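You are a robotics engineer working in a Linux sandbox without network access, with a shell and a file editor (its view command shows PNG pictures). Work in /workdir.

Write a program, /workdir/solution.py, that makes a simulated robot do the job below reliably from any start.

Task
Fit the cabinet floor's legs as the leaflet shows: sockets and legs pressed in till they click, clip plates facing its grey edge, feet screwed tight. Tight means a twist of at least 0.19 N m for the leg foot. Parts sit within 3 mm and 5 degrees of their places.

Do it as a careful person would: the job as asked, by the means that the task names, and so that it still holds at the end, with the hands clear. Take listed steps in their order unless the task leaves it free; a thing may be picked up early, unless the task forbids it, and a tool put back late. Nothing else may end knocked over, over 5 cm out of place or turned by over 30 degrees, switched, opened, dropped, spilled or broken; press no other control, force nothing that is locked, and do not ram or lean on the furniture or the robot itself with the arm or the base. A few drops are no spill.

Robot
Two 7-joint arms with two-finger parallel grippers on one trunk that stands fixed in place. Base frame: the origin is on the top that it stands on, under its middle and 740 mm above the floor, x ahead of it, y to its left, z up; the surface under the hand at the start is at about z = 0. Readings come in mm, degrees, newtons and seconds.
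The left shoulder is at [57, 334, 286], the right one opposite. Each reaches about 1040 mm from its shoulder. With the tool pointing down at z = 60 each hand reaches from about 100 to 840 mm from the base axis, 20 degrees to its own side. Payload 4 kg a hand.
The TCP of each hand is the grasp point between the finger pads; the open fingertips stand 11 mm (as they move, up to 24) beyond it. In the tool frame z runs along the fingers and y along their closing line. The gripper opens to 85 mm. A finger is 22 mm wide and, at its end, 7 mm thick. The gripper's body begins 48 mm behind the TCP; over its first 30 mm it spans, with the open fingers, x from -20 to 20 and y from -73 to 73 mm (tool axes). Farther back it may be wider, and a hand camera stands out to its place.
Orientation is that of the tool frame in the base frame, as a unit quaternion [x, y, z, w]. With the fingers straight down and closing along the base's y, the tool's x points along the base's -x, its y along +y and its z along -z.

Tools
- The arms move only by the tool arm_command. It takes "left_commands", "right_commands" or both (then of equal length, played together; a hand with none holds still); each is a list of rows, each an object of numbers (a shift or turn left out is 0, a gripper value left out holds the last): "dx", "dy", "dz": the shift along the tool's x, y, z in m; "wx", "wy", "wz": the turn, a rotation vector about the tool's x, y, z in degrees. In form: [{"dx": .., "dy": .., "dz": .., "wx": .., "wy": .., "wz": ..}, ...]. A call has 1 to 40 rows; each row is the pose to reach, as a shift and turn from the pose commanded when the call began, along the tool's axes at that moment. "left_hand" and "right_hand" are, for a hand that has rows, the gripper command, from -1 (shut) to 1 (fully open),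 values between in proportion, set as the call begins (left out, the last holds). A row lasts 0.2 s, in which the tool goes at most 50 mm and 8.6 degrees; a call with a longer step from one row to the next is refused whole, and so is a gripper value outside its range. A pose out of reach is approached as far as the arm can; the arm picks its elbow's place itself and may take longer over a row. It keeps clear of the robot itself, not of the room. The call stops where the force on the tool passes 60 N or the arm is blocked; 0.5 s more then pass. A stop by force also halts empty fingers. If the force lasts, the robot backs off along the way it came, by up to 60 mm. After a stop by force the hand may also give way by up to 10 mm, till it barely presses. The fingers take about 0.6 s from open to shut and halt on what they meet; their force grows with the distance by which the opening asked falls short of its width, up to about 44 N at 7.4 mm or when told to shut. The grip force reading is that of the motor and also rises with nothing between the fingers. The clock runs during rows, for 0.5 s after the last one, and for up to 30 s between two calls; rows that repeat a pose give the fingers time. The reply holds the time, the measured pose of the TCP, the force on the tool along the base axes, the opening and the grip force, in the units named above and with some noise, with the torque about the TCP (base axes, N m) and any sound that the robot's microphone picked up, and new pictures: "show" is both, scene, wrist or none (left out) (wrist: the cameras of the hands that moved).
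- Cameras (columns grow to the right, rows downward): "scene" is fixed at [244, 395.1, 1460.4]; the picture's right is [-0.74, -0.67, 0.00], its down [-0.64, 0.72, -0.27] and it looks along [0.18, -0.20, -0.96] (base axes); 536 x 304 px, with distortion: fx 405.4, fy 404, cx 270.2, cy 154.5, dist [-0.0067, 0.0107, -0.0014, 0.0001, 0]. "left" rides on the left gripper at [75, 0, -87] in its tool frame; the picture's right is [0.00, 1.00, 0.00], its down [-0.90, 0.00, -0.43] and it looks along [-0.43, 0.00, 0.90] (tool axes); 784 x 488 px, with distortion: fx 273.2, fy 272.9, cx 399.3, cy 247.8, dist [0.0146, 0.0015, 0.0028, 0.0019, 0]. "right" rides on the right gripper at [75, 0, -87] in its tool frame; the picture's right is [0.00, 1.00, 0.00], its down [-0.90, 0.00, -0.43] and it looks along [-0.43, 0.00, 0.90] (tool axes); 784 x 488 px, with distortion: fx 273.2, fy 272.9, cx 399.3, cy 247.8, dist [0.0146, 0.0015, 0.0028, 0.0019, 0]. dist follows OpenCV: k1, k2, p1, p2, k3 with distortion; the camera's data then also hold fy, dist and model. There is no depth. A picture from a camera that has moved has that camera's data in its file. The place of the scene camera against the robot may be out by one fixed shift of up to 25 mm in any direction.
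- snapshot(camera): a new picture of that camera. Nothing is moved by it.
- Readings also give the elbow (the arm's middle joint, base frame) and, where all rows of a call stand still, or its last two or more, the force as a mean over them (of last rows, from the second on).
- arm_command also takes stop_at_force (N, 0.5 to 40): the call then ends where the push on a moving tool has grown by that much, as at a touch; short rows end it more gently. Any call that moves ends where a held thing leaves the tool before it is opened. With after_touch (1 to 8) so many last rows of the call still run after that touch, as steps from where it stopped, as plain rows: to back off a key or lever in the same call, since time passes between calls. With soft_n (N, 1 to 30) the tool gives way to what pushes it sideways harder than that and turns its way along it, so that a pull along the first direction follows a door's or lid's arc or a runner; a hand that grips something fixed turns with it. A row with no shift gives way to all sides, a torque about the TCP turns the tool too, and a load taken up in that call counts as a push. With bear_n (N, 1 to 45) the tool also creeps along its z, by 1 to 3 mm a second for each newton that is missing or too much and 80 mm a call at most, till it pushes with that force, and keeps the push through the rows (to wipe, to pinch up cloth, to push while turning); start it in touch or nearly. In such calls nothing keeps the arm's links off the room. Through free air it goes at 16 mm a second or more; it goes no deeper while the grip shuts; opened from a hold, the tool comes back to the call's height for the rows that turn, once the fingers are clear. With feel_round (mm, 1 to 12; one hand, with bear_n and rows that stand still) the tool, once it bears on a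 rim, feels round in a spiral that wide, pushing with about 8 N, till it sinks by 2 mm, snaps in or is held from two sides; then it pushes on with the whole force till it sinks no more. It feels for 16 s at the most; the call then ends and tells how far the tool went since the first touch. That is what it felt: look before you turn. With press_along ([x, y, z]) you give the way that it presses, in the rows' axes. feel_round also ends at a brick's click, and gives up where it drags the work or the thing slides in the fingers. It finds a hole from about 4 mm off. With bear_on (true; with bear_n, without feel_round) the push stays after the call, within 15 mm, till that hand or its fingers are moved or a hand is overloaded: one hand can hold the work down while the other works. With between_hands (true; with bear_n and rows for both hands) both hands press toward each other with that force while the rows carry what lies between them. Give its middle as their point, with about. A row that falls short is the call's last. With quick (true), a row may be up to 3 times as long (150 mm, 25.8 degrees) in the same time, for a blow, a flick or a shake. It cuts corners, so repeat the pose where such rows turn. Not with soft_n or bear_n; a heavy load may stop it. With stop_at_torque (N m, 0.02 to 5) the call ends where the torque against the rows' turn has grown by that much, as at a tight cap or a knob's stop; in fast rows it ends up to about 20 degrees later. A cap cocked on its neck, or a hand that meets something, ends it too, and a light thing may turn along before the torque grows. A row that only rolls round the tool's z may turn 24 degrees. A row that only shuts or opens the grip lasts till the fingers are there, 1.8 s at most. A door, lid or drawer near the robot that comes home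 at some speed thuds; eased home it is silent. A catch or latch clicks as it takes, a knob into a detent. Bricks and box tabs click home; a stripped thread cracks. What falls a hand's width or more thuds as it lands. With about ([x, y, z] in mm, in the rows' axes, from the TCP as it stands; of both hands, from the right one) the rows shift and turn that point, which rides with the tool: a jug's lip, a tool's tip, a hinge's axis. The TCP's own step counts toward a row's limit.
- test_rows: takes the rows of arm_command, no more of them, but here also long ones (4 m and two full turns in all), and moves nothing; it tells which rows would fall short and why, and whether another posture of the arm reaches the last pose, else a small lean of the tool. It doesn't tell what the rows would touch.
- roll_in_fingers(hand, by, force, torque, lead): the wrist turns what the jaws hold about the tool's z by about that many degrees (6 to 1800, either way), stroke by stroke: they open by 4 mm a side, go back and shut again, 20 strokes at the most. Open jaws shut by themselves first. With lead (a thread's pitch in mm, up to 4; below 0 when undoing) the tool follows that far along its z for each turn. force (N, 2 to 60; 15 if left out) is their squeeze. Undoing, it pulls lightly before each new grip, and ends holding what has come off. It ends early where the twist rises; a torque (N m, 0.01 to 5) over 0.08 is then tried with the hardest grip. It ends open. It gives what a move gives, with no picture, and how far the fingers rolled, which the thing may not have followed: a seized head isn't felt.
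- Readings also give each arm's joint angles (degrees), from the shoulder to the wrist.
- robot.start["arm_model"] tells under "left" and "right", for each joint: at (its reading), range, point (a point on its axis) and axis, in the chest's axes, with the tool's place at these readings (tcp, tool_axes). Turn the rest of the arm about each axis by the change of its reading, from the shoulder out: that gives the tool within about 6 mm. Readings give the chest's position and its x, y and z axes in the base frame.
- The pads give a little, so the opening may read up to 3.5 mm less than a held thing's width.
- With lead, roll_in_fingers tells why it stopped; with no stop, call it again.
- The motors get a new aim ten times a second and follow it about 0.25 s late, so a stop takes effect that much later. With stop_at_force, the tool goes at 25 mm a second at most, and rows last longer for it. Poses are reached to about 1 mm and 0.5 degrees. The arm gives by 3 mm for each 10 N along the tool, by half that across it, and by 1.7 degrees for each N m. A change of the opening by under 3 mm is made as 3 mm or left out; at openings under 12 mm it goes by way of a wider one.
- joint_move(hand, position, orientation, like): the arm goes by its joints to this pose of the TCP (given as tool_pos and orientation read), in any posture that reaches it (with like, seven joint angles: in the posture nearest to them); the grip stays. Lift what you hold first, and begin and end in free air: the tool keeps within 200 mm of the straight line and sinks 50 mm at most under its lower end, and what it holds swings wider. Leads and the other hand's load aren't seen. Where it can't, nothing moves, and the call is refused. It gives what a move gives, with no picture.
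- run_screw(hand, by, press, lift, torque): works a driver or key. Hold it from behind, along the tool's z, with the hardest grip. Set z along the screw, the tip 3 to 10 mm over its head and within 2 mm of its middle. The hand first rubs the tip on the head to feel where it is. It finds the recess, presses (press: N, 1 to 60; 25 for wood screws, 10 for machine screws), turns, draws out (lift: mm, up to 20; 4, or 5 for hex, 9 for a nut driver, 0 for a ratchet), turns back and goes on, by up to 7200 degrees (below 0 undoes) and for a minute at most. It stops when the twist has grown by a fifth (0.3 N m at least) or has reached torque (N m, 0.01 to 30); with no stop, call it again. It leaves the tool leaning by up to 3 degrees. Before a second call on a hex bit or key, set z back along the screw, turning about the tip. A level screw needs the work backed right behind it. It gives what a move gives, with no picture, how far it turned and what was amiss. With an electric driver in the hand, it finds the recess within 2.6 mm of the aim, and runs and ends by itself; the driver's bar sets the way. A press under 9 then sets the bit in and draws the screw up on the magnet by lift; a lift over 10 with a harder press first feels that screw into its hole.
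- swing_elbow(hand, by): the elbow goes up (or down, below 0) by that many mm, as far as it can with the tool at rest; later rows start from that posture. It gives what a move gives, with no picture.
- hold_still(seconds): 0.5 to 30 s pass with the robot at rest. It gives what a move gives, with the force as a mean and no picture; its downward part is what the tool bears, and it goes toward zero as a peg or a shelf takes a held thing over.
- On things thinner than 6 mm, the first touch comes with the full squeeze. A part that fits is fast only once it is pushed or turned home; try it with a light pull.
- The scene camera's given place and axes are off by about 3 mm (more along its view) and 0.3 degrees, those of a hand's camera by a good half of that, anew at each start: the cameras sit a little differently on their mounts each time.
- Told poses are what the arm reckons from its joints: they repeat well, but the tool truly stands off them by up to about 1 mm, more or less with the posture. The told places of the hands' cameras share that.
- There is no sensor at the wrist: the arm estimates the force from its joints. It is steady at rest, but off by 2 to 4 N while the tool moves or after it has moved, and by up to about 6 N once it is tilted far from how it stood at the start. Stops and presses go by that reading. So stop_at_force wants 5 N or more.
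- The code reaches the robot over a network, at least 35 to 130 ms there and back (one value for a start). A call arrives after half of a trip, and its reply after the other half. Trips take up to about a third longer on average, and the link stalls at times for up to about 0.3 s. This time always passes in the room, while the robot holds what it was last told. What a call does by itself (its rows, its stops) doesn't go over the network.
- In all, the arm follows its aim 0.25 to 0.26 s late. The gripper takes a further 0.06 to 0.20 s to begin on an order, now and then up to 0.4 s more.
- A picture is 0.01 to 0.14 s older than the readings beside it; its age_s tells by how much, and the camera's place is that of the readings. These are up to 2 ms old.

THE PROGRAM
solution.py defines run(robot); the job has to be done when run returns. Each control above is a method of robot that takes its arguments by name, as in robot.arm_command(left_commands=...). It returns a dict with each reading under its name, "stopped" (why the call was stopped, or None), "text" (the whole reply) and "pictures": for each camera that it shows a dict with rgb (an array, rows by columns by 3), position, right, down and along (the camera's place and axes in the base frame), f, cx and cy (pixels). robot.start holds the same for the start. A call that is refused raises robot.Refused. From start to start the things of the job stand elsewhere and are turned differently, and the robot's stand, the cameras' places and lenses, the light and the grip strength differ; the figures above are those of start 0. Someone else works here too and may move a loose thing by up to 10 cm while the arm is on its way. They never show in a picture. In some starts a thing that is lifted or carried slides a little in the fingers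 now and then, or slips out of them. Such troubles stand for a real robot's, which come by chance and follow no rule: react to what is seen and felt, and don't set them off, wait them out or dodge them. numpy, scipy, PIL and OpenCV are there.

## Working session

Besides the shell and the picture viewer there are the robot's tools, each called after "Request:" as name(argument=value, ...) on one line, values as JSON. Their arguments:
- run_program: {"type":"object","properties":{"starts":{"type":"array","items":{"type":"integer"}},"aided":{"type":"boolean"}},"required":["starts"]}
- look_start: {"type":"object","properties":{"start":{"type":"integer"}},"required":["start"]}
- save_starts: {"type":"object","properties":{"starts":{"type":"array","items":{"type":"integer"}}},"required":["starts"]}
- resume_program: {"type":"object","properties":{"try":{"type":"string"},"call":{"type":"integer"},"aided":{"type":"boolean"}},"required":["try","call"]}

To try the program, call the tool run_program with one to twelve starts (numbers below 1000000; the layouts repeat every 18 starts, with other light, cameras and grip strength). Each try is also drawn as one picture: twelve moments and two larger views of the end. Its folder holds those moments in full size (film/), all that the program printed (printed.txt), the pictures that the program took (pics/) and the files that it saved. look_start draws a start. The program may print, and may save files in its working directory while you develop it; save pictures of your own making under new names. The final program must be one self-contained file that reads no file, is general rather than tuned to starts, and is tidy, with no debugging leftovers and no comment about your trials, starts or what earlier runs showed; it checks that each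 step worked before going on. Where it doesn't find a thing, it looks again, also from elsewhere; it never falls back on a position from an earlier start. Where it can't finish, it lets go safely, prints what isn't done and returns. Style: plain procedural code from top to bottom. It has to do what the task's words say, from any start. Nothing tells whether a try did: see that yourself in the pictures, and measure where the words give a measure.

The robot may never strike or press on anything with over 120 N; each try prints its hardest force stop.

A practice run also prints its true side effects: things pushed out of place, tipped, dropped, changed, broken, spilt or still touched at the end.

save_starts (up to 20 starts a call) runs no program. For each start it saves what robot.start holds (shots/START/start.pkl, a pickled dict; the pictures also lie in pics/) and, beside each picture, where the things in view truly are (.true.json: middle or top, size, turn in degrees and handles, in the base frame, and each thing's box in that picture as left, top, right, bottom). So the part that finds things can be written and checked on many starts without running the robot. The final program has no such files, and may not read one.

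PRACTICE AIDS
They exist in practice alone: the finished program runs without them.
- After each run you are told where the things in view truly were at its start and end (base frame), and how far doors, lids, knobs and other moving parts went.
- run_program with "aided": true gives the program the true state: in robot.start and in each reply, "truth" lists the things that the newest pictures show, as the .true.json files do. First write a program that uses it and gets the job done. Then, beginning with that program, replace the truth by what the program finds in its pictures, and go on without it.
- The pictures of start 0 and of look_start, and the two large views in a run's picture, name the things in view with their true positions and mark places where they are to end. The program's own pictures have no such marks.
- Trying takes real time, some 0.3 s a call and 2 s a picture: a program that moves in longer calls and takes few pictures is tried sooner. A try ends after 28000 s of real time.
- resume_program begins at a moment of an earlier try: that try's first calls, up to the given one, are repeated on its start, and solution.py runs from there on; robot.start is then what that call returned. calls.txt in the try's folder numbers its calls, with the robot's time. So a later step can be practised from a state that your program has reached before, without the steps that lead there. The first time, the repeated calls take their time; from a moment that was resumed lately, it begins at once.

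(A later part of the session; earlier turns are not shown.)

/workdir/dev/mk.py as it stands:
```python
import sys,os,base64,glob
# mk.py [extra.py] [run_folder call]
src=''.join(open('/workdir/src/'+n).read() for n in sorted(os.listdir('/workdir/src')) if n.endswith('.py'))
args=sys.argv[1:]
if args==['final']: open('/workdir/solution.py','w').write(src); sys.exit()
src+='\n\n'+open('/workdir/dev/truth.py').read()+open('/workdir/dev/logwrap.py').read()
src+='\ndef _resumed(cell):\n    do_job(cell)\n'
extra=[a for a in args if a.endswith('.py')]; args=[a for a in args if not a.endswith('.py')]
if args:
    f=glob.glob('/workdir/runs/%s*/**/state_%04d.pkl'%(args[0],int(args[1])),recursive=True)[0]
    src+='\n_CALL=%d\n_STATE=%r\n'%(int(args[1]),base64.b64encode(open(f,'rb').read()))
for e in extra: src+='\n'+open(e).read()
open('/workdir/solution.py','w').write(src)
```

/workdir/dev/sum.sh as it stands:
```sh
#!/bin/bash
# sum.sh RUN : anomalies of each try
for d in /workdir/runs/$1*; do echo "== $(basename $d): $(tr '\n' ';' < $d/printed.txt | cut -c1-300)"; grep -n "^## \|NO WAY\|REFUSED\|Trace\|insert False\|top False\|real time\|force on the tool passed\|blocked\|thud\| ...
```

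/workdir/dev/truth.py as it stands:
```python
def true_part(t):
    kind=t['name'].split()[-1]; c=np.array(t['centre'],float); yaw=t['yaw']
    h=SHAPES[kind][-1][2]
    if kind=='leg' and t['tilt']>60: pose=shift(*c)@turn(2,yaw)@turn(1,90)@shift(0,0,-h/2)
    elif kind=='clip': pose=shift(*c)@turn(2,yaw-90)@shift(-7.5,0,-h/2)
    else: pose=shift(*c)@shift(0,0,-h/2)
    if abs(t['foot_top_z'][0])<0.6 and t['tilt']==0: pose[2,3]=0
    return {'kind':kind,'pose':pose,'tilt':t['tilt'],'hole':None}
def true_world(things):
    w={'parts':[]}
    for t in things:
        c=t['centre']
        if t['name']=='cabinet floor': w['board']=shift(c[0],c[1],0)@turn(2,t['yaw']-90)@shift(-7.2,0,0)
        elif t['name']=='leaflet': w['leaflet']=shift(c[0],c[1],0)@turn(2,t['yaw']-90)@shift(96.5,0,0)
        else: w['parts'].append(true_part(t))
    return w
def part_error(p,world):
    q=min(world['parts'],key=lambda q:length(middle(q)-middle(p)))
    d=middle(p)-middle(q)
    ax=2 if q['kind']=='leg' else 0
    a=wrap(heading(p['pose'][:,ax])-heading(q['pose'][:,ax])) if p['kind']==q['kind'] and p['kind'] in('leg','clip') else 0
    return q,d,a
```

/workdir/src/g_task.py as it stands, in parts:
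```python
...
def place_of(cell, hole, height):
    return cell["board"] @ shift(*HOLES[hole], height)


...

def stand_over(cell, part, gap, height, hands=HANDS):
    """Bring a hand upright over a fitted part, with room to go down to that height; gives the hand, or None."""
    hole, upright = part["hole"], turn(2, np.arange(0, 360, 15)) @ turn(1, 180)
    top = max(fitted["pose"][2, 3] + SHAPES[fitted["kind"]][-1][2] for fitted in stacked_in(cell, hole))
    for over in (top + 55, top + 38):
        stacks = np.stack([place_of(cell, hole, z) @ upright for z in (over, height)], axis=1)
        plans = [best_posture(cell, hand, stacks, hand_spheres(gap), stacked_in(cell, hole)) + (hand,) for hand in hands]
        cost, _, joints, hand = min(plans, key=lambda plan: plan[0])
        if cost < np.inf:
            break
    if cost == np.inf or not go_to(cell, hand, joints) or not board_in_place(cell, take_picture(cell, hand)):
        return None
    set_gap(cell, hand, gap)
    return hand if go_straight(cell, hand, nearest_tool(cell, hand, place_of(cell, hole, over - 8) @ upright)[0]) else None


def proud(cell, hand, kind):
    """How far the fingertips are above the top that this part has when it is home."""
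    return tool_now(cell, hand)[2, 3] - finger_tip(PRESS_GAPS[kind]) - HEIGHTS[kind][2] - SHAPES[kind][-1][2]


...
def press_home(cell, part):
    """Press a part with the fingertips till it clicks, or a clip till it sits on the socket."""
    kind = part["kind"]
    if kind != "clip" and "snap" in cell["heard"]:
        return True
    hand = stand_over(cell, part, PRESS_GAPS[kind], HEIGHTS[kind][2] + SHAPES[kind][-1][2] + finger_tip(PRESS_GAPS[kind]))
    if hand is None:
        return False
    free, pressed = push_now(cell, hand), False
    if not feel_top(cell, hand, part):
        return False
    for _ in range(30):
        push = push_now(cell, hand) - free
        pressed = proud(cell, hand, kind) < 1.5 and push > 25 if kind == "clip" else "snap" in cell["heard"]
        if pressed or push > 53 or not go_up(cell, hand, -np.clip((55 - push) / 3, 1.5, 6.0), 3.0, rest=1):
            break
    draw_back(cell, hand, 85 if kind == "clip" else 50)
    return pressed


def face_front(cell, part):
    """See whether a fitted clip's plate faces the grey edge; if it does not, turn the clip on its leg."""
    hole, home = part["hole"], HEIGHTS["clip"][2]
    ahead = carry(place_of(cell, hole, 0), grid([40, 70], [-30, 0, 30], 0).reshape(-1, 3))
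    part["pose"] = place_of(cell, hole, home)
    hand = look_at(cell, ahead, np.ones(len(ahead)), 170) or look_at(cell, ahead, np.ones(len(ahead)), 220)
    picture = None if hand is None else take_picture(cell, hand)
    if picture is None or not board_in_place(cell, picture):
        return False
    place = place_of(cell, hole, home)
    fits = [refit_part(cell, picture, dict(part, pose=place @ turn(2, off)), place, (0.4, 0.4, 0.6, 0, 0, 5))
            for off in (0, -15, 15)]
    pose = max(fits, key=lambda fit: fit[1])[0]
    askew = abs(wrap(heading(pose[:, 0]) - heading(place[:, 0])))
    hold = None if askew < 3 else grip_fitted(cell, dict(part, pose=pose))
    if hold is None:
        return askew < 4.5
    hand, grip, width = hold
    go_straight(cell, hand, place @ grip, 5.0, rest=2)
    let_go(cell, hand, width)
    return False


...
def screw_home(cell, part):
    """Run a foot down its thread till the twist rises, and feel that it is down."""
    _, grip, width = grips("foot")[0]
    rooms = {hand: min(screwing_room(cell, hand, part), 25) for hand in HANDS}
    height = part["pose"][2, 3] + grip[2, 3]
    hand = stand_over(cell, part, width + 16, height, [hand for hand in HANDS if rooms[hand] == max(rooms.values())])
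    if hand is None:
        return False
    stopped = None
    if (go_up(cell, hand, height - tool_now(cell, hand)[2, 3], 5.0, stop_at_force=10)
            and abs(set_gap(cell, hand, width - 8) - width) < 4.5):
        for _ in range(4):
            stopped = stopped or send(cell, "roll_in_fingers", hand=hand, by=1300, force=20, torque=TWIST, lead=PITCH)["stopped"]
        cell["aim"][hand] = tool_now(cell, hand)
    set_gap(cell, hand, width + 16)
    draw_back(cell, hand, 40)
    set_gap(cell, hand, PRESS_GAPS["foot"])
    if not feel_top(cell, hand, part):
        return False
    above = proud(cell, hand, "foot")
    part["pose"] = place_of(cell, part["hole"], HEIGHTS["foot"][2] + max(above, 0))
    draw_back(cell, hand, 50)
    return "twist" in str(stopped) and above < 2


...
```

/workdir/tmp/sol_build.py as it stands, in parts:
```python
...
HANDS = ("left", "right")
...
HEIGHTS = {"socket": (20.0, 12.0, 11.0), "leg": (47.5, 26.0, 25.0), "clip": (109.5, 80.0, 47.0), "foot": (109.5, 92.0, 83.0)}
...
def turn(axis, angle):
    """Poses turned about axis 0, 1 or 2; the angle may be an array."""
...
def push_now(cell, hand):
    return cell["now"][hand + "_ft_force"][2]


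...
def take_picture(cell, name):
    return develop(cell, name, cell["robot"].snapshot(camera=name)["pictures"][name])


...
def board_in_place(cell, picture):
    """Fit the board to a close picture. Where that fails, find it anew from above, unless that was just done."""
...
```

```bash
cd /workdir && cp -r src tmp/src_033 && python3 - <<'E'
p='src/g_task.py'; s=open(p).read()
old=s[s.index('def stand_over'):s.index('    top = max(fitted')]
new='''def stand_over(cell, part, gap, height, hands=HANDS):
    """Bring a hand upright over a fitted part, with room to go down to that height; gives the hand, or None.

    Over a clip, the camera keeps to where the leg does not hide the plate.
    """
    rolls = np.arange(60, 301, 15) if part["kind"] == "clip" else np.arange(0, 360, 15)
    hole, upright = part["hole"], turn(2, rolls) @ turn(1, 180)
'''
s=s.replace(old,new)
old=s[s.index('def face_front'):s.index('    place = place_of(cell, hole, home)\n    fits')]
new='''def face_front(cell, part):
    """See from the hand that pressed a clip whether its plate faces the grey edge; if not, turn it on its leg."""
    hole, home = part["hole"], HEIGHTS["clip"][2]
    part["pose"], picture = place_of(cell, hole, home), take_picture(cell, cell["busy"])
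    if not board_in_place(cell, picture):
        return False
'''
s=s.replace(old,new)
s=s.replace('''        push = push_now(cell, hand) - free
        pressed = proud(cell, hand, kind) < 1.5 and push > 25 if kind == "clip" else "snap" in cell["heard"]
''','''        push = push_now(cell, hand) - free
        pressed = proud(cell, hand, kind) < (2.5 if push > 40 else 1.2) if kind == "clip" else "snap" in cell["heard"]
''')
s=s.replace('and above < 2\n','and above < 3\n')
open(p,'w').write(s)
E
diff tmp/src_033/g_task.py src/g_task.py; python3 dev/mk.py; grep -h "# top" runs/033*/log.txt | awk '{print $5}' | sort -n | uniq -c | awk '{printf "%s:%s ",$2,$1}'
```

```text
329,330c329,334
<     """Bring a hand upright over a fitted part, with room to go down to that height; gives the hand, or None."""
<     hole, upright = part["hole"], turn(2, np.arange(0, 360, 15)) @ turn(1, 180)
---
>     """Bring a hand upright over a fitted part, with room to go down to that height; gives the hand, or None.
> 
>     Over a clip, the camera keeps to where the leg does not hide the plate.
>     """
>     rolls = np.arange(60, 301, 15) if part["kind"] == "clip" else np.arange(0, 360, 15)
>     hole, upright = part["hole"], turn(2, rolls) @ turn(1, 180)
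407c411
<         pressed = proud(cell, hand, kind) < 1.5 and push > 25 if kind == "clip" else "snap" in cell["heard"]
---
>         pressed = proud(cell, hand, kind) < (2.5 if push > 40 else 1.2) if kind == "clip" else "snap" in cell["heard"]
415c419
<     """See whether a fitted clip's plate faces the grey edge; if it does not, turn the clip on its leg."""
---
>     """See from the hand that pressed a clip whether its plate faces the grey edge; if not, turn it on its leg."""
417,421c421,422
<     ahead = carry(place_of(cell, hole, 0), grid([40, 70], [-30, 0, 30], 0).reshape(-1, 3))
<     part["pose"] = place_of(cell, hole, home)
<     hand = look_at(cell, ahead, np.ones(len(ahead)), 170) or look_at(cell, ahead, np.ones(len(ahead)), 220)
<     picture = None if hand is None else take_picture(cell, hand)
<     if picture is None or not board_in_place(cell, picture):
---
>     part["pose"], picture = place_of(cell, hole, home), take_picture(cell, cell["busy"])
>     if not board_in_place(cell, picture):
468c469
<     return "twist" in str(stopped) and above < 2
---
>     return "twist" in str(stopped) and above < 3
-0.6:1 -0.4:3 -0.3:9 -0.2:7 -0.1:11 -0.0:4 0.0:8 0.1:6 0.2:8 0.3:8 0.4:19 0.5:25 0.6:22 0.7:16 0.8:12 0.9:8 1.0:7 1.1:3 1.2:1 1.5:1 1.9:1 2.1:2 2.2:1 2.6:1 3.8:1 
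```

Request:
run_program(starts=[73,57,58,59,60,61,62,63,64,65,66,67])

```text
start 73: the program ran to its end; ended at 1253 s after 472 calls; force stops 0; side effects: none; picture: runs/034_start73/film.png
truly, at the start (base frame, mm): toe kick clip middle [352.0, 455.0, 9.0], turned -18.0 degrees; toe kick clip middle [280.0, 541.0, 9.0], turned -144.0 degrees; leg socket middle [173.0, 425.0, 18.0], turned -14.0 degrees; cabinet leg middle [283.0, -122.0, 16.0], turned -82.0 degrees; leg foot middle [160.0, -321.0, 21.0], turned -59.0 degrees; leg socket middle [160.0, 532.0, 18.0], turned 30.0 degrees; cabinet leg middle [451.0, 16.0, 16.0], turned -96.0 degrees; leg foot middle [109.0, -160.0, 21.0], turned -123.0 degrees; leg socket middle [428.0, 123.0, 18.0], turned 137.0 degrees; cabinet leg middle [343.0, -328.0, 16.0], turned 108.0 degrees; leg foot middle [423.0, -269.0, 21.0], turned 161.0 degrees; leg socket middle [-12.0, 241.0, 18.0], turned 29.0 degrees; cabinet leg middle [237.0, -238.0, 16.0], turned 17.0 degrees; leg foot middle [345.0, -152.0, 21.0], turned -32.0 degrees; leaflet middle [603.0, 63.0, 133.0], turned -92.0 degrees; cabinet floor middle [257.0, 150.0, 10.0], turned -90.0 degrees
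truly, at the end (base frame, mm): toe kick clip middle [189.0, 16.0, 56.0], turned -90.0 degrees; toe kick clip middle [192.0, 286.0, 56.0], turned -90.0 degrees; leg socket middle [197.0, 16.0, 29.0], turned 1.0 degrees; cabinet leg middle [200.0, 286.0, 67.0], turned -41.0 degrees; leg foot middle [327.0, 15.0, 104.0], turned -135.0 degrees; leg socket middle [330.0, 285.0, 29.0], turned -1.0 degrees; cabinet leg middle [327.0, 15.0, 67.0], turned -60.0 degrees; leg foot middle [197.0, 16.0, 104.0], turned -108.0 degrees; leg socket middle [327.0, 15.0, 29.0], turned 121.0 degrees; cabinet leg middle [330.0, 285.0, 67.0], turned -81.0 degrees; leg foot middle [200.0, 286.0, 104.0], turned -110.0 degrees; leg socket middle [200.0, 286.0, 29.0], turned 134.0 degrees; cabinet leg middle [197.0, 16.0, 67.0], turned -22.0 degrees; leg foot middle [330.0, 285.0, 104.0], turned 11.0 degrees
done: sockets, legs, clips and feet are fitted

start 57: the program ran to its end; ended at 1160 s after 433 calls; force stops 0; side effects: none; picture: runs/034_start57/film.png
truly, at the start (base frame, mm): toe kick clip middle [387.0, 388.0, 9.0], turned -17.0 degrees; toe kick clip middle [157.0, 412.0, 9.0], turned -71.0 degrees; leg socket middle [281.0, 407.0, 18.0], turned -25.0 degrees; cabinet leg middle [301.0, -300.0, 16.0], turned 146.0 degrees; leg foot middle [25.0, -100.0, 21.0], turned -155.0 degrees; leg socket middle [261.0, 592.0, 18.0], turned 34.0 degrees; cabinet leg middle [485.0, 58.0, 16.0], turned 112.0 degrees; leg foot middle [248.0, -117.0, 21.0], turned -161.0 degrees; leg socket middle [516.0, 544.0, 18.0], turned 15.0 degrees; cabinet leg middle [350.0, -102.0, 16.0], turned 4.0 degrees; leg foot middle [127.0, -81.0, 21.0], turned 160.0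 degrees; leg socket middle [469.0, 373.0, 18.0], turned -7.0 degrees; cabinet leg middle [415.0, -181.0, 16.0], turned 8.0 degrees; leg foot middle [301.0, -207.0, 21.0], turned 55.0 degrees; cabinet floor middle [307.0, 150.0, 10.0], turned -90.0 degrees; leaflet middle [652.0, 214.0, 133.0], turned -96.0 degrees
truly, at the end (base frame, mm): toe kick clip middle [239.0, 15.0, 56.0], turned -91.0 degrees; toe kick clip middle [242.0, 286.0, 56.0], turned -90.0 degrees; leg socket middle [249.0, 285.0, 29.0], turned -41.0 degrees; cabinet leg middle [249.0, 285.0, 67.0], turned -91.0 degrees; leg foot middle [376.0, 14.0, 104.0], turned -124.0 degrees; leg socket middle [379.0, 284.0, 29.0], turned 3.0 degrees; leg foot middle [249.0, 285.0, 104.0], turned 150.0 degrees; leg socket middle [376.0, 14.0, 29.0], turned -31.0 degrees; cabinet leg middle [376.0, 14.0, 67.0], turned -31.0 degrees; leg foot middle [379.0, 284.0, 104.0], turned -80.0 degrees; leg socket middle [246.0, 15.0, 29.0], turned -68.0 degrees; cabinet leg middle [379.0, 284.0, 67.0], turned -52.0 degrees; leg foot middle [246.0, 15.0, 104.0], turned 70.0 degrees
done: sockets, legs, clips and feet are fitted

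start 58: the program ran to its end; ended at 1271 s after 459 calls; force stops 0; side effects: none; picture: runs/034_start58/film.png
truly, at the start (base frame, mm): toe kick clip middle [399.0, 335.0, 9.0], turned -1.0 degrees; toe kick clip middle [430.0, 504.0, 9.0], turned 77.0 degrees; leg socket middle [156.0, 462.0, 18.0], turned -16.0 degrees; cabinet leg middle [41.0, -161.0, 16.0], turned -70.0 degrees; leg foot middle [202.0, -136.0, 21.0], turned -95.0 degrees; leg socket middle [94.0, 224.0, 18.0], turned -71.0 degrees; cabinet leg middle [391.0, -161.0, 16.0], turned -33.0 degrees; leg foot middle [357.0, -258.0, 21.0], turned -131.0 degrees; leg socket middle [317.0, 356.0, 18.0], turned 47.0 degrees; cabinet leg middle [247.0, -399.0, 16.0], turned 10.0 degrees; leg foot middle [223.0, -277.0, 21.0], turned 38.0 degrees; leg socket middle [338.0, 443.0, 18.0], turned 174.0 degrees; cabinet leg middle [565.0, -252.0, 16.0], turned -96.0 degrees; leg foot middle [444.0, -375.0, 21.0], turned 57.0 degrees; leaflet middle [594.0, 98.0, 133.0], turned -87.0 degrees; cabinet floor middle [307.0, 100.0, 10.0], turned -90.0 degrees
truly, at the end (base frame, mm): toe kick clip middle [250.0, 233.0, 57.0], turned -93.0 degrees; toe kick clip middle [237.0, -37.0, 56.0], turned -93.0 degrees; leg socket middle [244.0, -37.0, 29.0], turned -27.0 degrees; cabinet leg middle [258.0, 233.0, 67.0], turned -39.0 degrees; leg foot middle [374.0, -43.0, 104.0], turned -52.0 degrees; leg socket middle [258.0, 233.0, 29.0], turned -103.0 degrees; leg foot middle [244.0, -37.0, 104.0], turned -57.0 degrees; leg socket middle [388.0, 226.0, 29.0], turned 74.0 degrees; cabinet leg middle [388.0, 226.0, 67.0], turned -60.0 degrees; leg foot middle [258.0, 233.0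, 104.0], turned -128.0 degrees; leg socket middle [374.0, -43.0, 29.0], turned 147.0 degrees; leg foot middle [388.0, 226.0, 104.0], turned 86.0 degrees
done: sockets, legs, clips and feet are fitted

start 59: the program ran to its end; ended at 1169 s after 440 calls; force stops 0; side effects: none; picture: runs/034_start59/film.png
truly, at the start (base frame, mm): toe kick clip middle [206.0, 504.0, 9.0], turned 4.0 degrees; toe kick clip middle [558.0, 475.0, 9.0], turned 4.0 degrees; leg socket middle [111.0, 490.0, 18.0], turned -77.0 degrees; cabinet leg middle [458.0, -70.0, 16.0], turned -46.0 degrees; leg foot middle [354.0, -174.0, 21.0], turned 167.0 degrees; leg socket middle [227.0, 358.0, 18.0], turned -91.0 degrees; cabinet leg middle [389.0, -410.0, 16.0], turned 110.0 degrees; leg foot middle [240.0, -260.0, 21.0], turned -61.0 degrees; leg socket middle [415.0, 353.0, 18.0], turned 52.0 degrees; cabinet leg middle [267.0, -356.0, 16.0], turned -93.0 degrees; leg foot middle [480.0, -219.0, 21.0], turned -87.0 degrees; leg socket middle [317.0, 379.0, 18.0], turned 43.0 degrees; cabinet leg middle [102.0, -116.0, 16.0], turned 36.0 degrees; leg foot middle [436.0, -143.0, 21.0], turned -180.0 degrees; leaflet middle [643.0, 106.0, 133.0], turned -82.0 degrees; cabinet floor middle [307.0, 100.0, 10.0], turned -90.0 degrees
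truly, at the end (base frame, mm): toe kick clip middle [243.0, 236.0, 56.0], turned -91.0 degrees; toe kick clip middle [239.0, -34.0, 56.0], turned -91.0 degrees; leg socket middle [246.0, -34.0, 29.0], turned 28.0 degrees; cabinet leg middle [250.0, 236.0, 67.0], turned -74.0 degrees; leg foot middle [246.0, -34.0, 104.0], turned -179.0 degrees; leg socket middle [380.0, 234.0, 29.0], turned -107.0 degrees; cabinet leg middle [380.0, 234.0, 67.0], turned -89.0 degrees; leg foot middle [376.0, -36.0, 104.0], turned -167.0 degrees; leg socket middle [250.0, 236.0, 29.0], turned 157.0 degrees; cabinet leg middle [376.0, -36.0, 67.0], turned -47.0 degrees; leg foot middle [250.0, 236.0, 104.0], turned -102.0 degrees; leg socket middle [376.0, -36.0, 29.0], turned 162.0 degrees; cabinet leg middle [246.0, -34.0, 67.0], turned 29.0 degrees; leg foot middle [380.0, 234.0, 104.0], turned -119.0 degrees
done: sockets, legs, clips and feet are fitted

start 60: the program ran to its end; ended at 1258 s after 460 calls; force stops 0; side effects: none; picture: runs/034_start60/film.png
truly, at the start (base frame, mm): toe kick clip middle [425.0, 362.0, 9.0], turned 76.0 degrees; toe kick clip middle [263.0, 311.0, 9.0], turned 11.0 degrees; leg socket middle [76.0, 173.0, 18.0], turned 126.0 degrees; cabinet leg middle [85.0, -95.0, 16.0], turned -140.0 degrees; leg foot middle [33.0, -211.0, 21.0], turned -52.0 degrees; leg socket middle [366.0, 281.0, 18.0], turned 166.0 degrees; cabinet leg middle [168.0, -350.0, 16.0], turned -147.0 degrees; leg foot middle [503.0, -343.0, 21.0], turned -92.0 degrees; leg socket middle [472.0, -18.0, 18.0], turned 91.0 degrees; cabinet leg middle [450.0, -255.0, 16.0], turned 11.0 degrees; leg foot middle [193.0, -444.0, 21.0], turned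 36.0 degrees; leg socket middle [277.0, 492.0, 18.0], turned 21.0 degrees; cabinet leg middle [371.0, -385.0, 16.0], turned 58.0 degrees; leg foot middle [348.0, -256.0, 21.0], turned 2.0 degrees; leaflet middle [631.0, -56.0, 133.0], turned -92.0 degrees; cabinet floor middle [307.0, 0.0, 10.0], turned -90.0 degrees
truly, at the end (base frame, mm): toe kick clip middle [231.0, -129.0, 56.0], turned -94.0 degrees; toe kick clip middle [253.0, 142.0, 57.0], turned -94.0 degrees; leg socket middle [260.0, 140.0, 29.0], turned 106.0 degrees; cabinet leg middle [368.0, -139.0, 67.0], turned -154.0 degrees; leg foot middle [368.0, -139.0, 104.0], turned -10.0 degrees; leg socket middle [368.0, -139.0, 29.0], turned 177.0 degrees; cabinet leg middle [239.0, -129.0, 67.0], turned 46.0 degrees; leg foot middle [239.0, -129.0, 104.0], turned -37.0 degrees; leg socket middle [390.0, 130.0, 29.0], turned 86.0 degrees; cabinet leg middle [260.0, 140.0, 67.0], turned -120.0 degrees; leg foot middle [390.0, 130.0, 104.0], turned -149.0 degrees; leg socket middle [239.0, -129.0, 29.0], turned -149.0 degrees; cabinet leg middle [390.0, 130.0, 67.0], turned -110.0 degrees; leg foot middle [260.0, 140.0, 104.0], turned 72.0 degrees
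done: sockets, legs, clips and feet are fitted

start 61: the program ran to its end; ended at 1165 s after 413 calls; force stops 0; side effects: none; picture: runs/034_start61/film.png
truly, at the start (base frame, mm): toe kick clip middle [434.0, 368.0, 9.0], turned -19.0 degrees; toe kick clip middle [355.0, 514.0, 9.0], turned -90.0 degrees; leg socket middle [264.0, 358.0, 18.0], turned -45.0 degrees; cabinet leg middle [467.0, 106.0, 16.0], turned -47.0 degrees; leg foot middle [443.0, -327.0, 21.0], turned 29.0 degrees; leg socket middle [141.0, 439.0, 18.0], turned -142.0 degrees; cabinet leg middle [300.0, -144.0, 16.0], turned 127.0 degrees; leg foot middle [288.0, -422.0, 21.0], turned -53.0 degrees; leg socket middle [108.0, 170.0, 18.0], turned 42.0 degrees; cabinet leg middle [321.0, -260.0, 16.0], turned 66.0 degrees; leg foot middle [501.0, -110.0, 21.0], turned 10.0 degrees; leg socket middle [228.0, 473.0, 18.0], turned -88.0 degrees; cabinet leg middle [177.0, -279.0, 16.0], turned 8.0 degrees; leg foot middle [211.0, -179.0, 21.0], turned -10.0 degrees; leaflet middle [647.0, 173.0, 133.0], turned -98.0 degrees; cabinet floor middle [307.0, 100.0, 10.0], turned -90.0 degrees
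truly, at the end (base frame, mm): toe kick clip middle [231.0, -34.0, 56.0], turned -92.0 degrees; toe kick clip middle [241.0, 236.0, 56.0], turned -92.0 degrees; leg socket middle [378.0, 232.0, 29.0], turned -108.0 degrees; cabinet leg middle [248.0, 236.0, 67.0], turned -31.0 degrees; leg foot middle [378.0, 232.0, 104.0], turned 28.0 degrees; leg socket middle [239.0, -34.0, 29.0], turned -52.0 degrees; cabinet leg middle [369.0, -38.0, 67.0], turned 147.0 degrees; leg foot middle [239.0, -34.0, 104.0], turned -85.0 degrees; leg socket middle [248.0, 236.0, 29.0], turned 40.0 degrees; cabinet leg middle [378.0, 232.0, 67.0], turned -61.0 degrees; leg foot middle [248.0, 236.0, 104.0], turned 54.0 degrees; leg socket middle [369.0, -38.0, 29.0], turned 30.0 degrees; cabinet leg middle [239.0, -34.0, 67.0], turned -32.0 degrees; leg foot middle [369.0, -38.0, 104.0], turned -132.0 degrees
done: sockets, legs, clips and feet are fitted

start 62: the program ran to its end; ended at 1421 s after 540 calls; force stops 0; side effects: none; picture: runs/034_start62/film.png
truly, at the start (base frame, mm): toe kick clip middle [467.0, 456.0, 9.0], turned 25.0 degrees; toe kick clip middle [316.0, 600.0, 9.0], turned -102.0 degrees; leg socket middle [89.0, 233.0, 18.0], turned 18.0 degrees; cabinet leg middle [123.0, -241.0, 16.0], turned 102.0 degrees; leg foot middle [316.0, -60.0, 21.0], turned 105.0 degrees; leg socket middle [157.0, 478.0, 18.0], turned 162.0 degrees; cabinet leg middle [414.0, -179.0, 16.0], turned 25.0 degrees; leg foot middle [220.0, -279.0, 21.0], turned 88.0 degrees; leg socket middle [505.0, 570.0, 18.0], turned -72.0 degrees; cabinet leg middle [410.0, -64.0, 16.0], turned 43.0 degrees; leg foot middle [127.0, -23.0, 21.0], turned -151.0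 degrees; leg socket middle [253.0, 469.0, 18.0], turned 12.0 degrees; cabinet leg middle [350.0, -314.0, 16.0], turned 30.0 degrees; leg foot middle [89.0, 94.0, 21.0], turned 40.0 degrees; leaflet middle [650.0, 117.0, 133.0], turned -93.0 degrees; cabinet floor middle [307.0, 200.0, 10.0], turned -90.0 degrees
truly, at the end (base frame, mm): toe kick clip middle [238.0, 65.0, 56.0], turned -91.0 degrees; toe kick clip middle [244.0, 335.0, 56.0], turned -91.0 degrees; leg socket middle [245.0, 65.0, 29.0], turned 32.0 degrees; cabinet leg middle [245.0, 65.0, 67.0], turned 164.0 degrees; leg foot middle [380.0, 333.0, 104.0], turned -29.0 degrees; leg socket middle [250.0, 335.0, 29.0], turned 131.0 degrees; cabinet leg middle [250.0, 335.0, 67.0], turned 84.0 degrees; leg foot middle [245.0, 65.0, 104.0], turned 87.0 degrees; leg socket middle [375.0, 63.0, 29.0], turned -118.0 degrees; cabinet leg middle [380.0, 333.0, 67.0], turned -31.0 degrees; leg foot middle [250.0, 335.0, 104.0], turned 145.0 degrees; leg socket middle [380.0, 333.0, 29.0], turned 11.0 degrees; leg foot middle [375.0, 63.0, 104.0], turned 75.0 degrees
a foot slipped out of the fingers
done: sockets, legs, clips and feet are fitted

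start 63: the program ran to its end; ended at 1214 s after 440 calls; force stops 0; side effects: none; picture: runs/034_start63/film.png
truly, at the start (base frame, mm): toe kick clip middle [591.0, 503.0, 9.0], turned 136.0 degrees; toe kick clip middle [471.0, 177.0, 9.0], turned -56.0 degrees; leg socket middle [376.0, 442.0, 18.0], turned -21.0 degrees; cabinet leg middle [100.0, -128.0, 16.0], turned 48.0 degrees; leg foot middle [370.0, -306.0, 21.0], turned -11.0 degrees; leg socket middle [50.0, 495.0, 18.0], turned 33.0 degrees; cabinet leg middle [192.0, -96.0, 16.0], turned -80.0 degrees; leg foot middle [430.0, -215.0, 21.0], turned 87.0 degrees; leg socket middle [273.0, 486.0, 18.0], turned -41.0 degrees; cabinet leg middle [405.0, -77.0, 16.0], turned 48.0 degrees; leg foot middle [285.0, -37.0, 21.0], turned -102.0 degrees; leg socket middle [315.0, 615.0, 18.0], turned 43.0 degrees; cabinet leg middle [189.0, -274.0, 16.0], turned 120.0 degrees; leg foot middle [329.0, -180.0, 21.0], turned 74.0 degrees; leaflet middle [634.0, 178.0, 133.0], turned -87.0 degrees; cabinet floor middle [307.0, 200.0, 10.0], turned -90.0 degrees
truly, at the end (base frame, mm): toe kick clip middle [241.0, 334.0, 56.0], turned -90.0 degrees; toe kick clip middle [241.0, 65.0, 56.0], turned -90.0 degrees; leg socket middle [378.0, 335.0, 29.0], turned -25.0 degrees; cabinet leg middle [248.0, 334.0, 67.0], turned -60.0 degrees; leg foot middle [248.0, 334.0, 104.0], turned -131.0 degrees; leg socket middle [248.0, 334.0, 29.0], turned -28.0 degrees; cabinet leg middle [378.0, 335.0, 67.0], turned -115.0 degrees; leg foot middle [379.0, 65.0, 104.0], turned 72.0 degrees; leg socket middle [249.0, 64.0, 29.0], turned -82.0 degrees; cabinet leg middle [379.0, 65.0,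 67.0], turned 15.0 degrees; leg foot middle [378.0, 335.0, 104.0], turned 33.0 degrees; leg socket middle [379.0, 65.0, 29.0], turned -39.0 degrees; cabinet leg middle [249.0, 64.0, 67.0], turned -135.0 degrees; leg foot middle [249.0, 64.0, 104.0], turned 119.0 degrees
done: sockets, legs, clips and feet are fitted

start 64: the program ran to its end; ended at 1330 s after 473 calls; force stops 0; side effects: none; picture: runs/034_start64/film.png
truly, at the start (base frame, mm): toe kick clip middle [745.0, -120.0, 9.0], turned 20.0 degrees; toe kick clip middle [749.0, 250.0, 9.0], turned -36.0 degrees; leg socket middle [974.0, 12.0, 18.0], turned -180.0 degrees; cabinet leg middle [177.0, -19.0, 16.0], turned -78.0 degrees; leg foot middle [284.0, 28.0, 21.0], turned -164.0 degrees; leg socket middle [812.0, 92.0, 18.0], turned 125.0 degrees; cabinet leg middle [102.0, -178.0, 16.0], turned -150.0 degrees; leg foot middle [279.0, 120.0, 21.0], turned -111.0 degrees; leg socket middle [563.0, 235.0, 18.0], turned 91.0 degrees; cabinet leg middle [158.0, 264.0, 16.0], turned -153.0 degrees; leg foot middle [276.0, -139.0, 21.0], turned -99.0 degrees; leg socket middle [651.0, -127.0, 18.0], turned -12.0 degrees; cabinet leg middle [129.0, 131.0, 16.0], turned 68.0 degrees; leg foot middle [324.0, 285.0, 21.0], turned -178.0 degrees; leaflet middle [551.0, -276.0, 133.0], turned 179.0 degrees; cabinet floor middle [550.0, 43.0, 10.0], turned 180.0 degrees
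truly, at the end (base frame, mm): toe kick clip middle [415.0, 112.0, 56.0], turned 176.0 degrees; toe kick clip middle [684.0, 104.0, 56.0], turned 178.0 degrees; leg socket middle [414.0, 105.0, 29.0], turned 43.0 degrees; cabinet leg middle [410.0, -25.0, 67.0], turned -137.0 degrees; leg foot middle [414.0, 105.0, 104.0], turned 179.0 degrees; leg socket middle [410.0, -25.0, 29.0], turned -41.0 degrees; cabinet leg middle [680.0, -34.0, 67.0], turned -106.0 degrees; leg foot middle [680.0, -34.0, 104.0], turned 113.0 degrees; leg socket middle [684.0, 96.0, 29.0], turned 59.0 degrees; cabinet leg middle [684.0, 96.0, 67.0], turned 167.0 degrees; leg foot middle [684.0, 96.0, 104.0], turned 95.0 degrees; leg socket middle [680.0, -34.0, 29.0], turned -44.0 degrees; cabinet leg middle [414.0, 105.0, 67.0], turned 133.0 degrees; leg foot middle [410.0, -25.0, 104.0], turned -180.0 degrees; leaflet middle [551.0, -276.0, 133.0], turned 179.0 degrees
done: sockets, legs, clips and feet are fitted

start 65: the program ran to its end; ended at 321 s after 147 calls; force stops 0; side effects: none; picture: runs/034_start65/film.png
truly, at the start (base frame, mm): toe kick clip middle [613.0, -133.0, 9.0], turned 84.0 degrees; toe kick clip middle [786.0, -56.0, 9.0], turned 151.0 degrees; leg socket middle [578.0, 243.0, 18.0], turned 109.0 degrees; cabinet leg middle [260.0, -195.0, 16.0], turned 136.0 degrees; leg foot middle [147.0, 239.0, 21.0], turned 168.0 degrees; leg socket middle [827.0, 77.0, 18.0], turned 155.0 degrees; cabinet leg middle [217.0, -21.0, 16.0], turned 114.0 degrees; leg foot middle [359.0, 233.0, 21.0], turned 7.0 degrees; leg socket middle [743.0, 208.0, 18.0], turned 13.0 degrees; cabinet leg middle [425.0, -120.0, 16.0], turned -143.0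 degrees; leg foot middle [458.0, 213.0, 21.0], turned -100.0 degrees; leg socket middle [983.0, -16.0, 18.0], turned -101.0 degrees; cabinet leg middle [121.0, -118.0, 16.0], turned 15.0 degrees; leg foot middle [235.0, 71.0, 21.0], turned -89.0 degrees; leaflet middle [563.0, -282.0, 133.0], turned -180.0 degrees; cabinet floor middle [550.0, 43.0, 10.0], turned 180.0 degrees
truly, at the end (base frame, mm): toe kick clip middle [613.0, -133.0, 9.0], turned 84.0 degrees; toe kick clip middle [786.0, -56.0, 9.0], turned 151.0 degrees; leg socket middle [685.0, 101.0, 29.0], turned 98.0 degrees; cabinet leg middle [260.0, -195.0, 16.0], turned 136.0 degrees; leg foot middle [147.0, 239.0, 21.0], turned 168.0 degrees; leg socket middle [685.0, -29.0, 29.0], turned 111.0 degrees; cabinet leg middle [217.0, -21.0, 16.0], turned 114.0 degrees; leg foot middle [359.0, 233.0, 21.0], turned 7.0 degrees; leg socket middle [415.0, -29.0, 29.0], turned -47.0 degrees; cabinet leg middle [425.0, -120.0, 16.0], turned -143.0 degrees; leg foot middle [458.0, 213.0, 21.0], turned -100.0 degrees; leg socket middle [1113.0, 367.0, 18.0], turned -69.0 degrees; cabinet leg middle [121.0, -118.0, 16.0], turned 15.0 degrees; leg foot middle [235.0, 71.0, 21.0], turned -89.0 degrees; leaflet middle [563.0, -282.0, 133.0], turned -180.0 degrees
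a socket slipped out of the fingers
not done: the socket at 1 of the holes, and the leaflet's later steps

start 66: the program ran to its end; ended at 1177 s after 419 calls; force stops 0; side effects: none; picture: runs/034_start66/film.png
truly, at the start (base frame, mm): toe kick clip middle [430.0, 393.0, 9.0], turned -129.0 degrees; leg socket middle [450.0, 300.0, 18.0], turned 32.0 degrees; cabinet leg middle [225.0, -265.0, 16.0], turned -73.0 degrees; leg foot middle [55.0, -120.0, 21.0], turned -31.0 degrees; leg socket middle [211.0, 486.0, 18.0], turned -11.0 degrees; cabinet leg middle [395.0, -191.0, 16.0], turned 176.0 degrees; leg foot middle [95.0, -225.0, 21.0], turned 156.0 degrees; leg socket middle [38.0, 134.0, 18.0], turned 149.0 degrees; cabinet leg middle [227.0, -424.0, 16.0], turned -138.0 degrees; leg foot middle [437.0, -352.0, 21.0], turned 155.0 degrees; leg socket middle [324.0, 499.0, 18.0], turned 166.0 degrees; cabinet leg middle [338.0, -270.0, 16.0], turned -67.0 degrees; leg foot middle [-29.0, -220.0, 21.0], turned 32.0 degrees; leaflet middle [581.0, -15.0, 133.0], turned -90.0 degrees; cabinet floor middle [257.0, 50.0, 10.0], turned -90.0 degrees
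truly, at the end (base frame, mm): toe kick clip middle [192.0, 186.0, 56.0], turned -91.0 degrees; toe kick clip middle [190.0, -84.0, 56.0], turned -91.0 degrees; leg socket middle [330.0, 185.0, 29.0], turned 121.0 degrees; cabinet leg middle [200.0, 186.0, 67.0], turned -45.0 degrees; leg foot middle [330.0, 185.0, 104.0], turned 44.0 degrees; leg socket middle [197.0, -84.0, 29.0], turned -14.0 degrees; cabinet leg middle [327.0, -85.0, 67.0], turned -165.0 degrees; leg foot middle [327.0, -85.0, 104.0], turned 140.0 degrees; leg socket middle [200.0, 186.0, 29.0], turned 117.0 degrees; cabinet leg middle [197.0, -84.0, 67.0], turned -31.0 degrees; leg foot middle [197.0, -84.0, 104.0], turned -101.0 degrees; leg socket middle [327.0, -85.0, 29.0], turned 76.0 degrees; cabinet leg middle [330.0, 185.0, 67.0], turned -60.0 degrees; leg foot middle [200.0, 186.0, 104.0], turned -89.0 degrees
done: sockets, legs, clips and feet are fitted

start 67: the program ran to its end; ended at 1161 s after 433 calls; force stops 0; side effects: none; picture: runs/034_start67/film.png
truly, at the start (base frame, mm): toe kick clip middle [325.0, 507.0, 9.0], turned 137.0 degrees; toe kick clip middle [238.0, 639.0, 9.0], turned -130.0 degrees; cabinet leg middle [197.0, -176.0, 16.0], turned -42.0 degrees; leg foot middle [496.0, -181.0, 21.0], turned 45.0 degrees; leg socket middle [428.0, 600.0, 18.0], turned -50.0 degrees; cabinet leg middle [295.0, -280.0, 16.0], turned 5.0 degrees; leg foot middle [124.0, 202.0, 21.0], turned 2.0 degrees; leg socket middle [232.0, 464.0, 18.0], turned 9.0 degrees; cabinet leg middle [472.0, -65.0, 16.0], turned 92.0 degrees; leg foot middle [162.0, -71.0, 21.0], turned -83.0 degrees; leg socket middle [430.0, 478.0, 18.0], turned 145.0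 degrees; cabinet leg middle [256.0, -41.0, 16.0], turned 29.0 degrees; leg foot middle [393.0, -193.0, 21.0], turned -132.0 degrees; leaflet middle [651.0, 134.0, 133.0], turned -89.0 degrees; cabinet floor middle [307.0, 200.0, 10.0], turned -90.0 degrees
truly, at the end (base frame, mm): toe kick clip middle [247.0, 339.0, 56.0], turned -93.0 degrees; toe kick clip middle [236.0, 69.0, 56.0], turned -92.0 degrees; leg socket middle [254.0, 338.0, 29.0], turned 27.0 degrees; cabinet leg middle [244.0, 69.0, 67.0], turned -48.0 degrees; leg foot middle [374.0, 64.0, 104.0], turned -61.0 degrees; leg socket middle [374.0, 64.0, 29.0], turned -141.0 degrees; cabinet leg middle [374.0, 64.0, 67.0], turned -62.0 degrees; leg foot middle [254.0, 338.0, 104.0], turned -90.0 degrees; leg socket middle [244.0, 69.0, 29.0], turned -7.0 degrees; cabinet leg middle [254.0, 338.0, 67.0], turned -33.0 degrees; leg foot middle [244.0, 69.0, 104.0], turned -55.0 degrees; leg socket middle [384.0, 333.0, 29.0], turned 113.0 degrees; cabinet leg middle [384.0, 333.0, 67.0], turned -91.0 degrees; leg foot middle [384.0, 333.0, 104.0], turned 91.0 degrees
done: sockets, legs, clips and feet are fitted
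```

```bash
cd /workdir; dev/sum.sh 034 150 | grep -v "REFUSED\|real time"; grep -n "^##" runs/034_start65/log.txt | cut -c1-150
```

```text
== 034_start57: done: sockets, legs, clips and feet are fitted;
334:## pick_up right leg[487.0, 57.0, 16.0] tilt90>-69 m1.43 lean 60 width 32 => FAILED
557:## pick_up right foot[513.0, -512.1, 20.3] m1.06 lean 0 width 53 => FAILED
== 034_start58: done: sockets, legs, clips and feet are fitted;
399:## pick_up left leg[42.8, -162.0, 16.0] tilt90>-69 m1.64 lean 90 width 32 => FAILED
418:## pick_up left leg[41.4, -161.1, 16.0] tilt90>-70 m1.47 lean 90 width 32 => FAILED
451:## put_down left leg [0] => FAILED
== 034_start59: done: sockets, legs, clips and feet are fitted;
236:## pick_up right leg[392.4, -411.6, 16.0] tilt90>-75 m1.61 lean 45 width 32 => FAILED
383:## pick_up right leg[462.0, -68.0, 16.0] tilt90>42 m1.38 lean 60 width 32 => FAILED
408:## put_down right leg [0] => FAILED
438:## put_down right leg [0] => FAILED
608:## pick_up right foot[504.9, -565.3, 20.3] m1.05 lean 0 width 53 => FAILED
== 034_start60: done: sockets, legs, clips and feet are fitted;
396:## put_down left leg [0, 1] => FAILED
476:## put_down left leg [1] => FAILED
== 034_start61: done: sockets, legs, clips and feet are fitted;
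81:## pick_up right socket[479.8, -561.2, 18.2] m1.01 lean 0 width 41 => FAILED
== 034_start62: a foot slipped out of the fingers;done: sockets, legs, clips and feet are fitted;
122:## pick_up left socket[637.6, 867.6, 18.2] m1.03 lean 15 width 41 => FAILED
381:## put_down left leg [0, 1] => FAILED
395:## put_down left leg [0, 1] => FAILED
466:## pick_up right leg[122.6, -244.9, 16.0] tilt90>-72 m1.11 lean 130 width 32 => FAILED
638:## put_down right foot [0, 1, 2, 3] => FAILED
821:## put_down left foot [3] => FAILED
856:## put_down left foot [3] => FAILED
885:## put_down left foot [3] => FAILED
915:## put_down left foot [3] => FAILED
== 034_start63: done: sockets, legs, clips and feet are fitted;
160:## pick_up left socket[272.1, 487.0, 18.2] m1.68 lean 15 width 41 => FAILED
174:## pick_up left socket[272.4, 486.2, 18.2] m1.71 lean 15 width 41 => FAILED
== 034_start64: done: sockets, legs, clips and feet are fitted;
235:## locate_board
235:## locate_board => FAILED
282:## pick_up right leg[177.2, -16.6, 16.0] tilt90>105 m1.29 lean 60 width 32 => FAILED
403:## put_down left leg [0, 2] => FAILED
480:## put_down right leg [0] => FAILED
== 034_start65: a socket slipped out of the fingers;not done: the socket at 1 of the holes, and the leaflet's later steps;
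240:## locate_board
241:128 t249 joint r  -> [695.8, 204.5, 237.2] F [1.1, 0.7, 0.5] Tz 0.07 gap 0.0 q [26, 54, 0, 67, 95, -40, -16]  ['heard: thud', 'stopped (right hand
240:## locate_board => FAILED
249:## put_down right socket [1] => FAILED
292:## NO PLAN socket [1] ['socket[1107.7, 367.5, 18.2] m1.11']
293:## shove socket[1107.7, 367.5, 18.2] m1.11 => FAILED
295:## NO PLAN socket [1] ['socket[1107.7, 367.5, 18.2] m1.11']
296:## shove socket[1107.7, 367.5, 18.2] m1.11 => FAILED
298:## NO PLAN socket [1] ['socket[1107.7, 367.5, 18.2] m1.11']
299:## shove socket[1107.7, 367.5, 18.2] m1.11 => FAILED
301:## NO PLAN socket [1] ['socket[1107.7, 367.5, 18.2] m1.11']
302:## shove socket[1107.7, 367.5, 18.2] m1.11 => FAILED
304:## NO PLAN socket [1] ['socket[1107.7, 367.5, 18.2] m1.11']
305:## shove socket[1107.7, 367.5, 18.2] m1.11 => FAILED
307:## NO PLAN socket [1] ['socket[1107.7, 367.5, 18.2] m1.11']
308:## shove socket[1107.7, 367.5, 18.2] m1.11 => FAILED
310:## NO PLAN socket [1] ['socket[1107.7, 367.5, 18.2] m1.11']
311:## shove socket[1107.7, 367.5, 18.2] m1.11 => FAILED
313:## NO PLAN socket [1] ['socket[1107.7, 367.5, 18.2] m1.11']
314:## shove socket[1107.7, 367.5, 18.2] m1.11 => FAILED
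316:## NO PLAN socket [1] ['socket[1107.7, 367.5, 18.2] m1.11']
317:## shove socket[1107.7, 367.5, 18.2] m1.11 => FAILED
319:## NO PLAN socket [1] ['socket[1107.7, 367.5, 18.2] m1.11']
320:## shove socket[1107.7, 367.5, 18.2] m1.11 => FAILED
322:## NO PLAN socket [1] ['socket[1107.7, 367.5, 18.2] m1.11']
323:## shove socket[1107.7, 367.5, 18.2] m1.11 => FAILED
325:## NO PLAN socket [1] ['socket[1107.7, 367.5, 18.2] m1.11']
326:## shove socket[1107.7, 367.5, 18.2] m1.11 => FAILED
328:## NO PLAN socket [1] ['socket[1107.7, 367.5, 18.2] m1.11']
329:## shove socket[1107.7, 367.5, 18.2] m1.11 => FAILED
331:## NO PLAN socket [1] ['socket[1107.7, 367.5, 18.2] m1.11']
332:## shove socket[1107.7, 367.5, 18.2] m1.11 => FAILED
334:## NO PLAN socket [1] ['socket[1107.7, 367.5, 18.2] m1.11']
335:## shove socket[1107.7, 367.5, 18.2] m1.11 => FAILED
337:## NO PLAN socket [1] ['socket[1107.7, 367.5, 18.2] m1.11']
338:## shove socket[1107.7, 367.5, 18.2] m1.11 => FAILED
340:## NO PLAN socket [1] ['socket[1107.7, 367.5, 18.2] m1.11']
341:## shove socket[1107.7, 367.5, 18.2] m1.11 => FAILED
== 034_start66: done: sockets, legs, clips and feet are fitted;
== 034_start67: done: sockets, legs, clips and feet are fitted;
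512:## pick_up left clip[319.9, 501.8, 9.0] yaw69.3 m1.32 lean 30 width 42 => FAILED
675:## pick_up left foot[495.9, -181.0, 20.3] m1.35 lean 0 width 53 => FAILED
687:## pick_up left foot[495.7, -181.6, 20.3] m1.78 lean 0 width 53 => FAILED
== 034_start73: done: sockets, legs, clips and feet are fitted;
418:## put_down right leg [0] => FAILED
464:   # insert False lower face 33.8
448:## put_down right leg [0] => FAILED
635:## screw_home foot hole 0 => FAILED
651:## screw_home foot hole 0 => FAILED
686:## pick_up right foot[343.2, -151.0, 20.3] m1.10 lean 0 width 53 => FAILED
697:## pick_up right foot[343.6, -152.2, 20.3] m1.54 lean 0 width 53 => FAILED
3:## locate_board
69:## pick_up right socket[577.8, 243.8, 18.2] m1.63 lean 15 width 41
83:## -> pick_up OK
84:## put_down right socket [0, 1, 2, 3]
100:## -> put_down OK
101:## press_home socket hole 0
116:## -> press_home OK
117:## pick_up left socket[743.5, 208.1, 18.2] m1.51 lean 0 width 41
131:## -> pick_up OK
132:## put_down left socket [1, 2, 3]
148:## -> put_down OK
149:## press_home socket hole 3
162:## -> press_home OK
163:## pick_up left socket[827.9, 75.4, 18.2] m1.26 lean 30 width 41
176:## -> pick_up OK
177:## put_down left socket [1, 2]
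193:## -> put_down OK
194:## press_home socket hole 2
210:## -> press_home OK
211:## pick_up right socket[978.1, -19.3, 18.2] m1.52 lean 60 width 41
224:## -> pick_up OK
225:## put_down right socket [1]
240:## locate_board
248:## -> put_down FAILED
249:## put_down right socket [1]
251:## -> put_down FAILED
292:## NO PLAN socket [1] ['socket[1107.7, 367.5, 18.2] m1.11']
293:## shove socket[1107.7, 367.5, 18.2] m1.11
294:## -> shove FAILED
295:## NO PLAN socket [1] ['socket[1107.7, 367.5, 18.2] m1.11']
296:## shove socket[1107.7, 367.5, 18.2] m1.11
297:## -> shove FAILED
298:## NO PLAN socket [1] ['socket[1107.7, 367.5, 18.2] m1.11']
299:## shove socket[1107.7, 367.5, 18.2] m1.11
300:## -> shove FAILED
301:## NO PLAN socket [1] ['socket[1107.7, 367.5, 18.2] m1.11']
302:## shove socket[1107.7, 367.5, 18.2] m1.11
303:## -> shove FAILED
304:## NO PLAN socket [1] ['socket[1107.7, 367.5, 18.2] m1.11']
305:## shove socket[1107.7, 367.5, 18.2] m1.11
306:## -> shove FAILED
307:## NO PLAN socket [1] ['socket[1107.7, 367.5, 18.2] m1.11']
308:## shove socket[1107.7, 367.5, 18.2] m1.11
309:## -> shove FAILED
310:## NO PLAN socket [1] ['socket[1107.7, 367.5, 18.2] m1.11']
311:## shove socket[1107.7, 367.5, 18.2] m1.11
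312:## -> shove FAILED
313:## NO PLAN socket [1] ['socket[1107.7, 367.5, 18.2] m1.11']
314:## shove socket[1107.7, 367.5, 18.2] m1.11
315:## -> shove FAILED
316:## NO PLAN socket [1] ['socket[1107.7, 367.5, 18.2] m1.11']
317:## shove socket[1107.7, 367.5, 18.2] m1.11
318:## -> shove FAILED
319:## NO PLAN socket [1] ['socket[1107.7, 367.5, 18.2] m1.11']
320:## shove socket[1107.7, 367.5, 18.2] m1.11
321:## -> shove FAILED
322:## NO PLAN socket [1] ['socket[1107.7, 367.5, 18.2] m1.11']
323:## shove socket[1107.7, 367.5, 18.2] m1.11
324:## -> shove FAILED
325:## NO PLAN socket [1] ['socket[1107.7, 367.5, 18.2] m1.11']
326:## shove socket[1107.7, 367.5, 18.2] m1.11
327:## -> shove FAILED
328:## NO PLAN socket [1] ['socket[1107.7, 367.5, 18.2] m1.11']
329:## shove socket[1107.7, 367.5, 18.2] m1.11
330:## -> shove FAILED
331:## NO PLAN socket [1] ['socket[1107.7, 367.5, 18.2] m1.11']
332:## shove socket[1107.7, 367.5, 18.2] m1.11
333:## -> shove FAILED
334:## NO PLAN socket [1] ['socket[1107.7, 367.5, 18.2] m1.11']
335:## shove socket[1107.7, 367.5, 18.2] m1.11
336:## -> shove FAILED
337:## NO PLAN socket [1] ['socket[1107.7, 367.5, 18.2] m1.11']
338:## shove socket[1107.7, 367.5, 18.2] m1.11
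339:## -> shove FAILED
340:## NO PLAN socket [1] ['socket[1107.7, 367.5, 18.2] m1.11']
341:## shove socket[1107.7, 367.5, 18.2] m1.11
342:## -> shove FAILED
```

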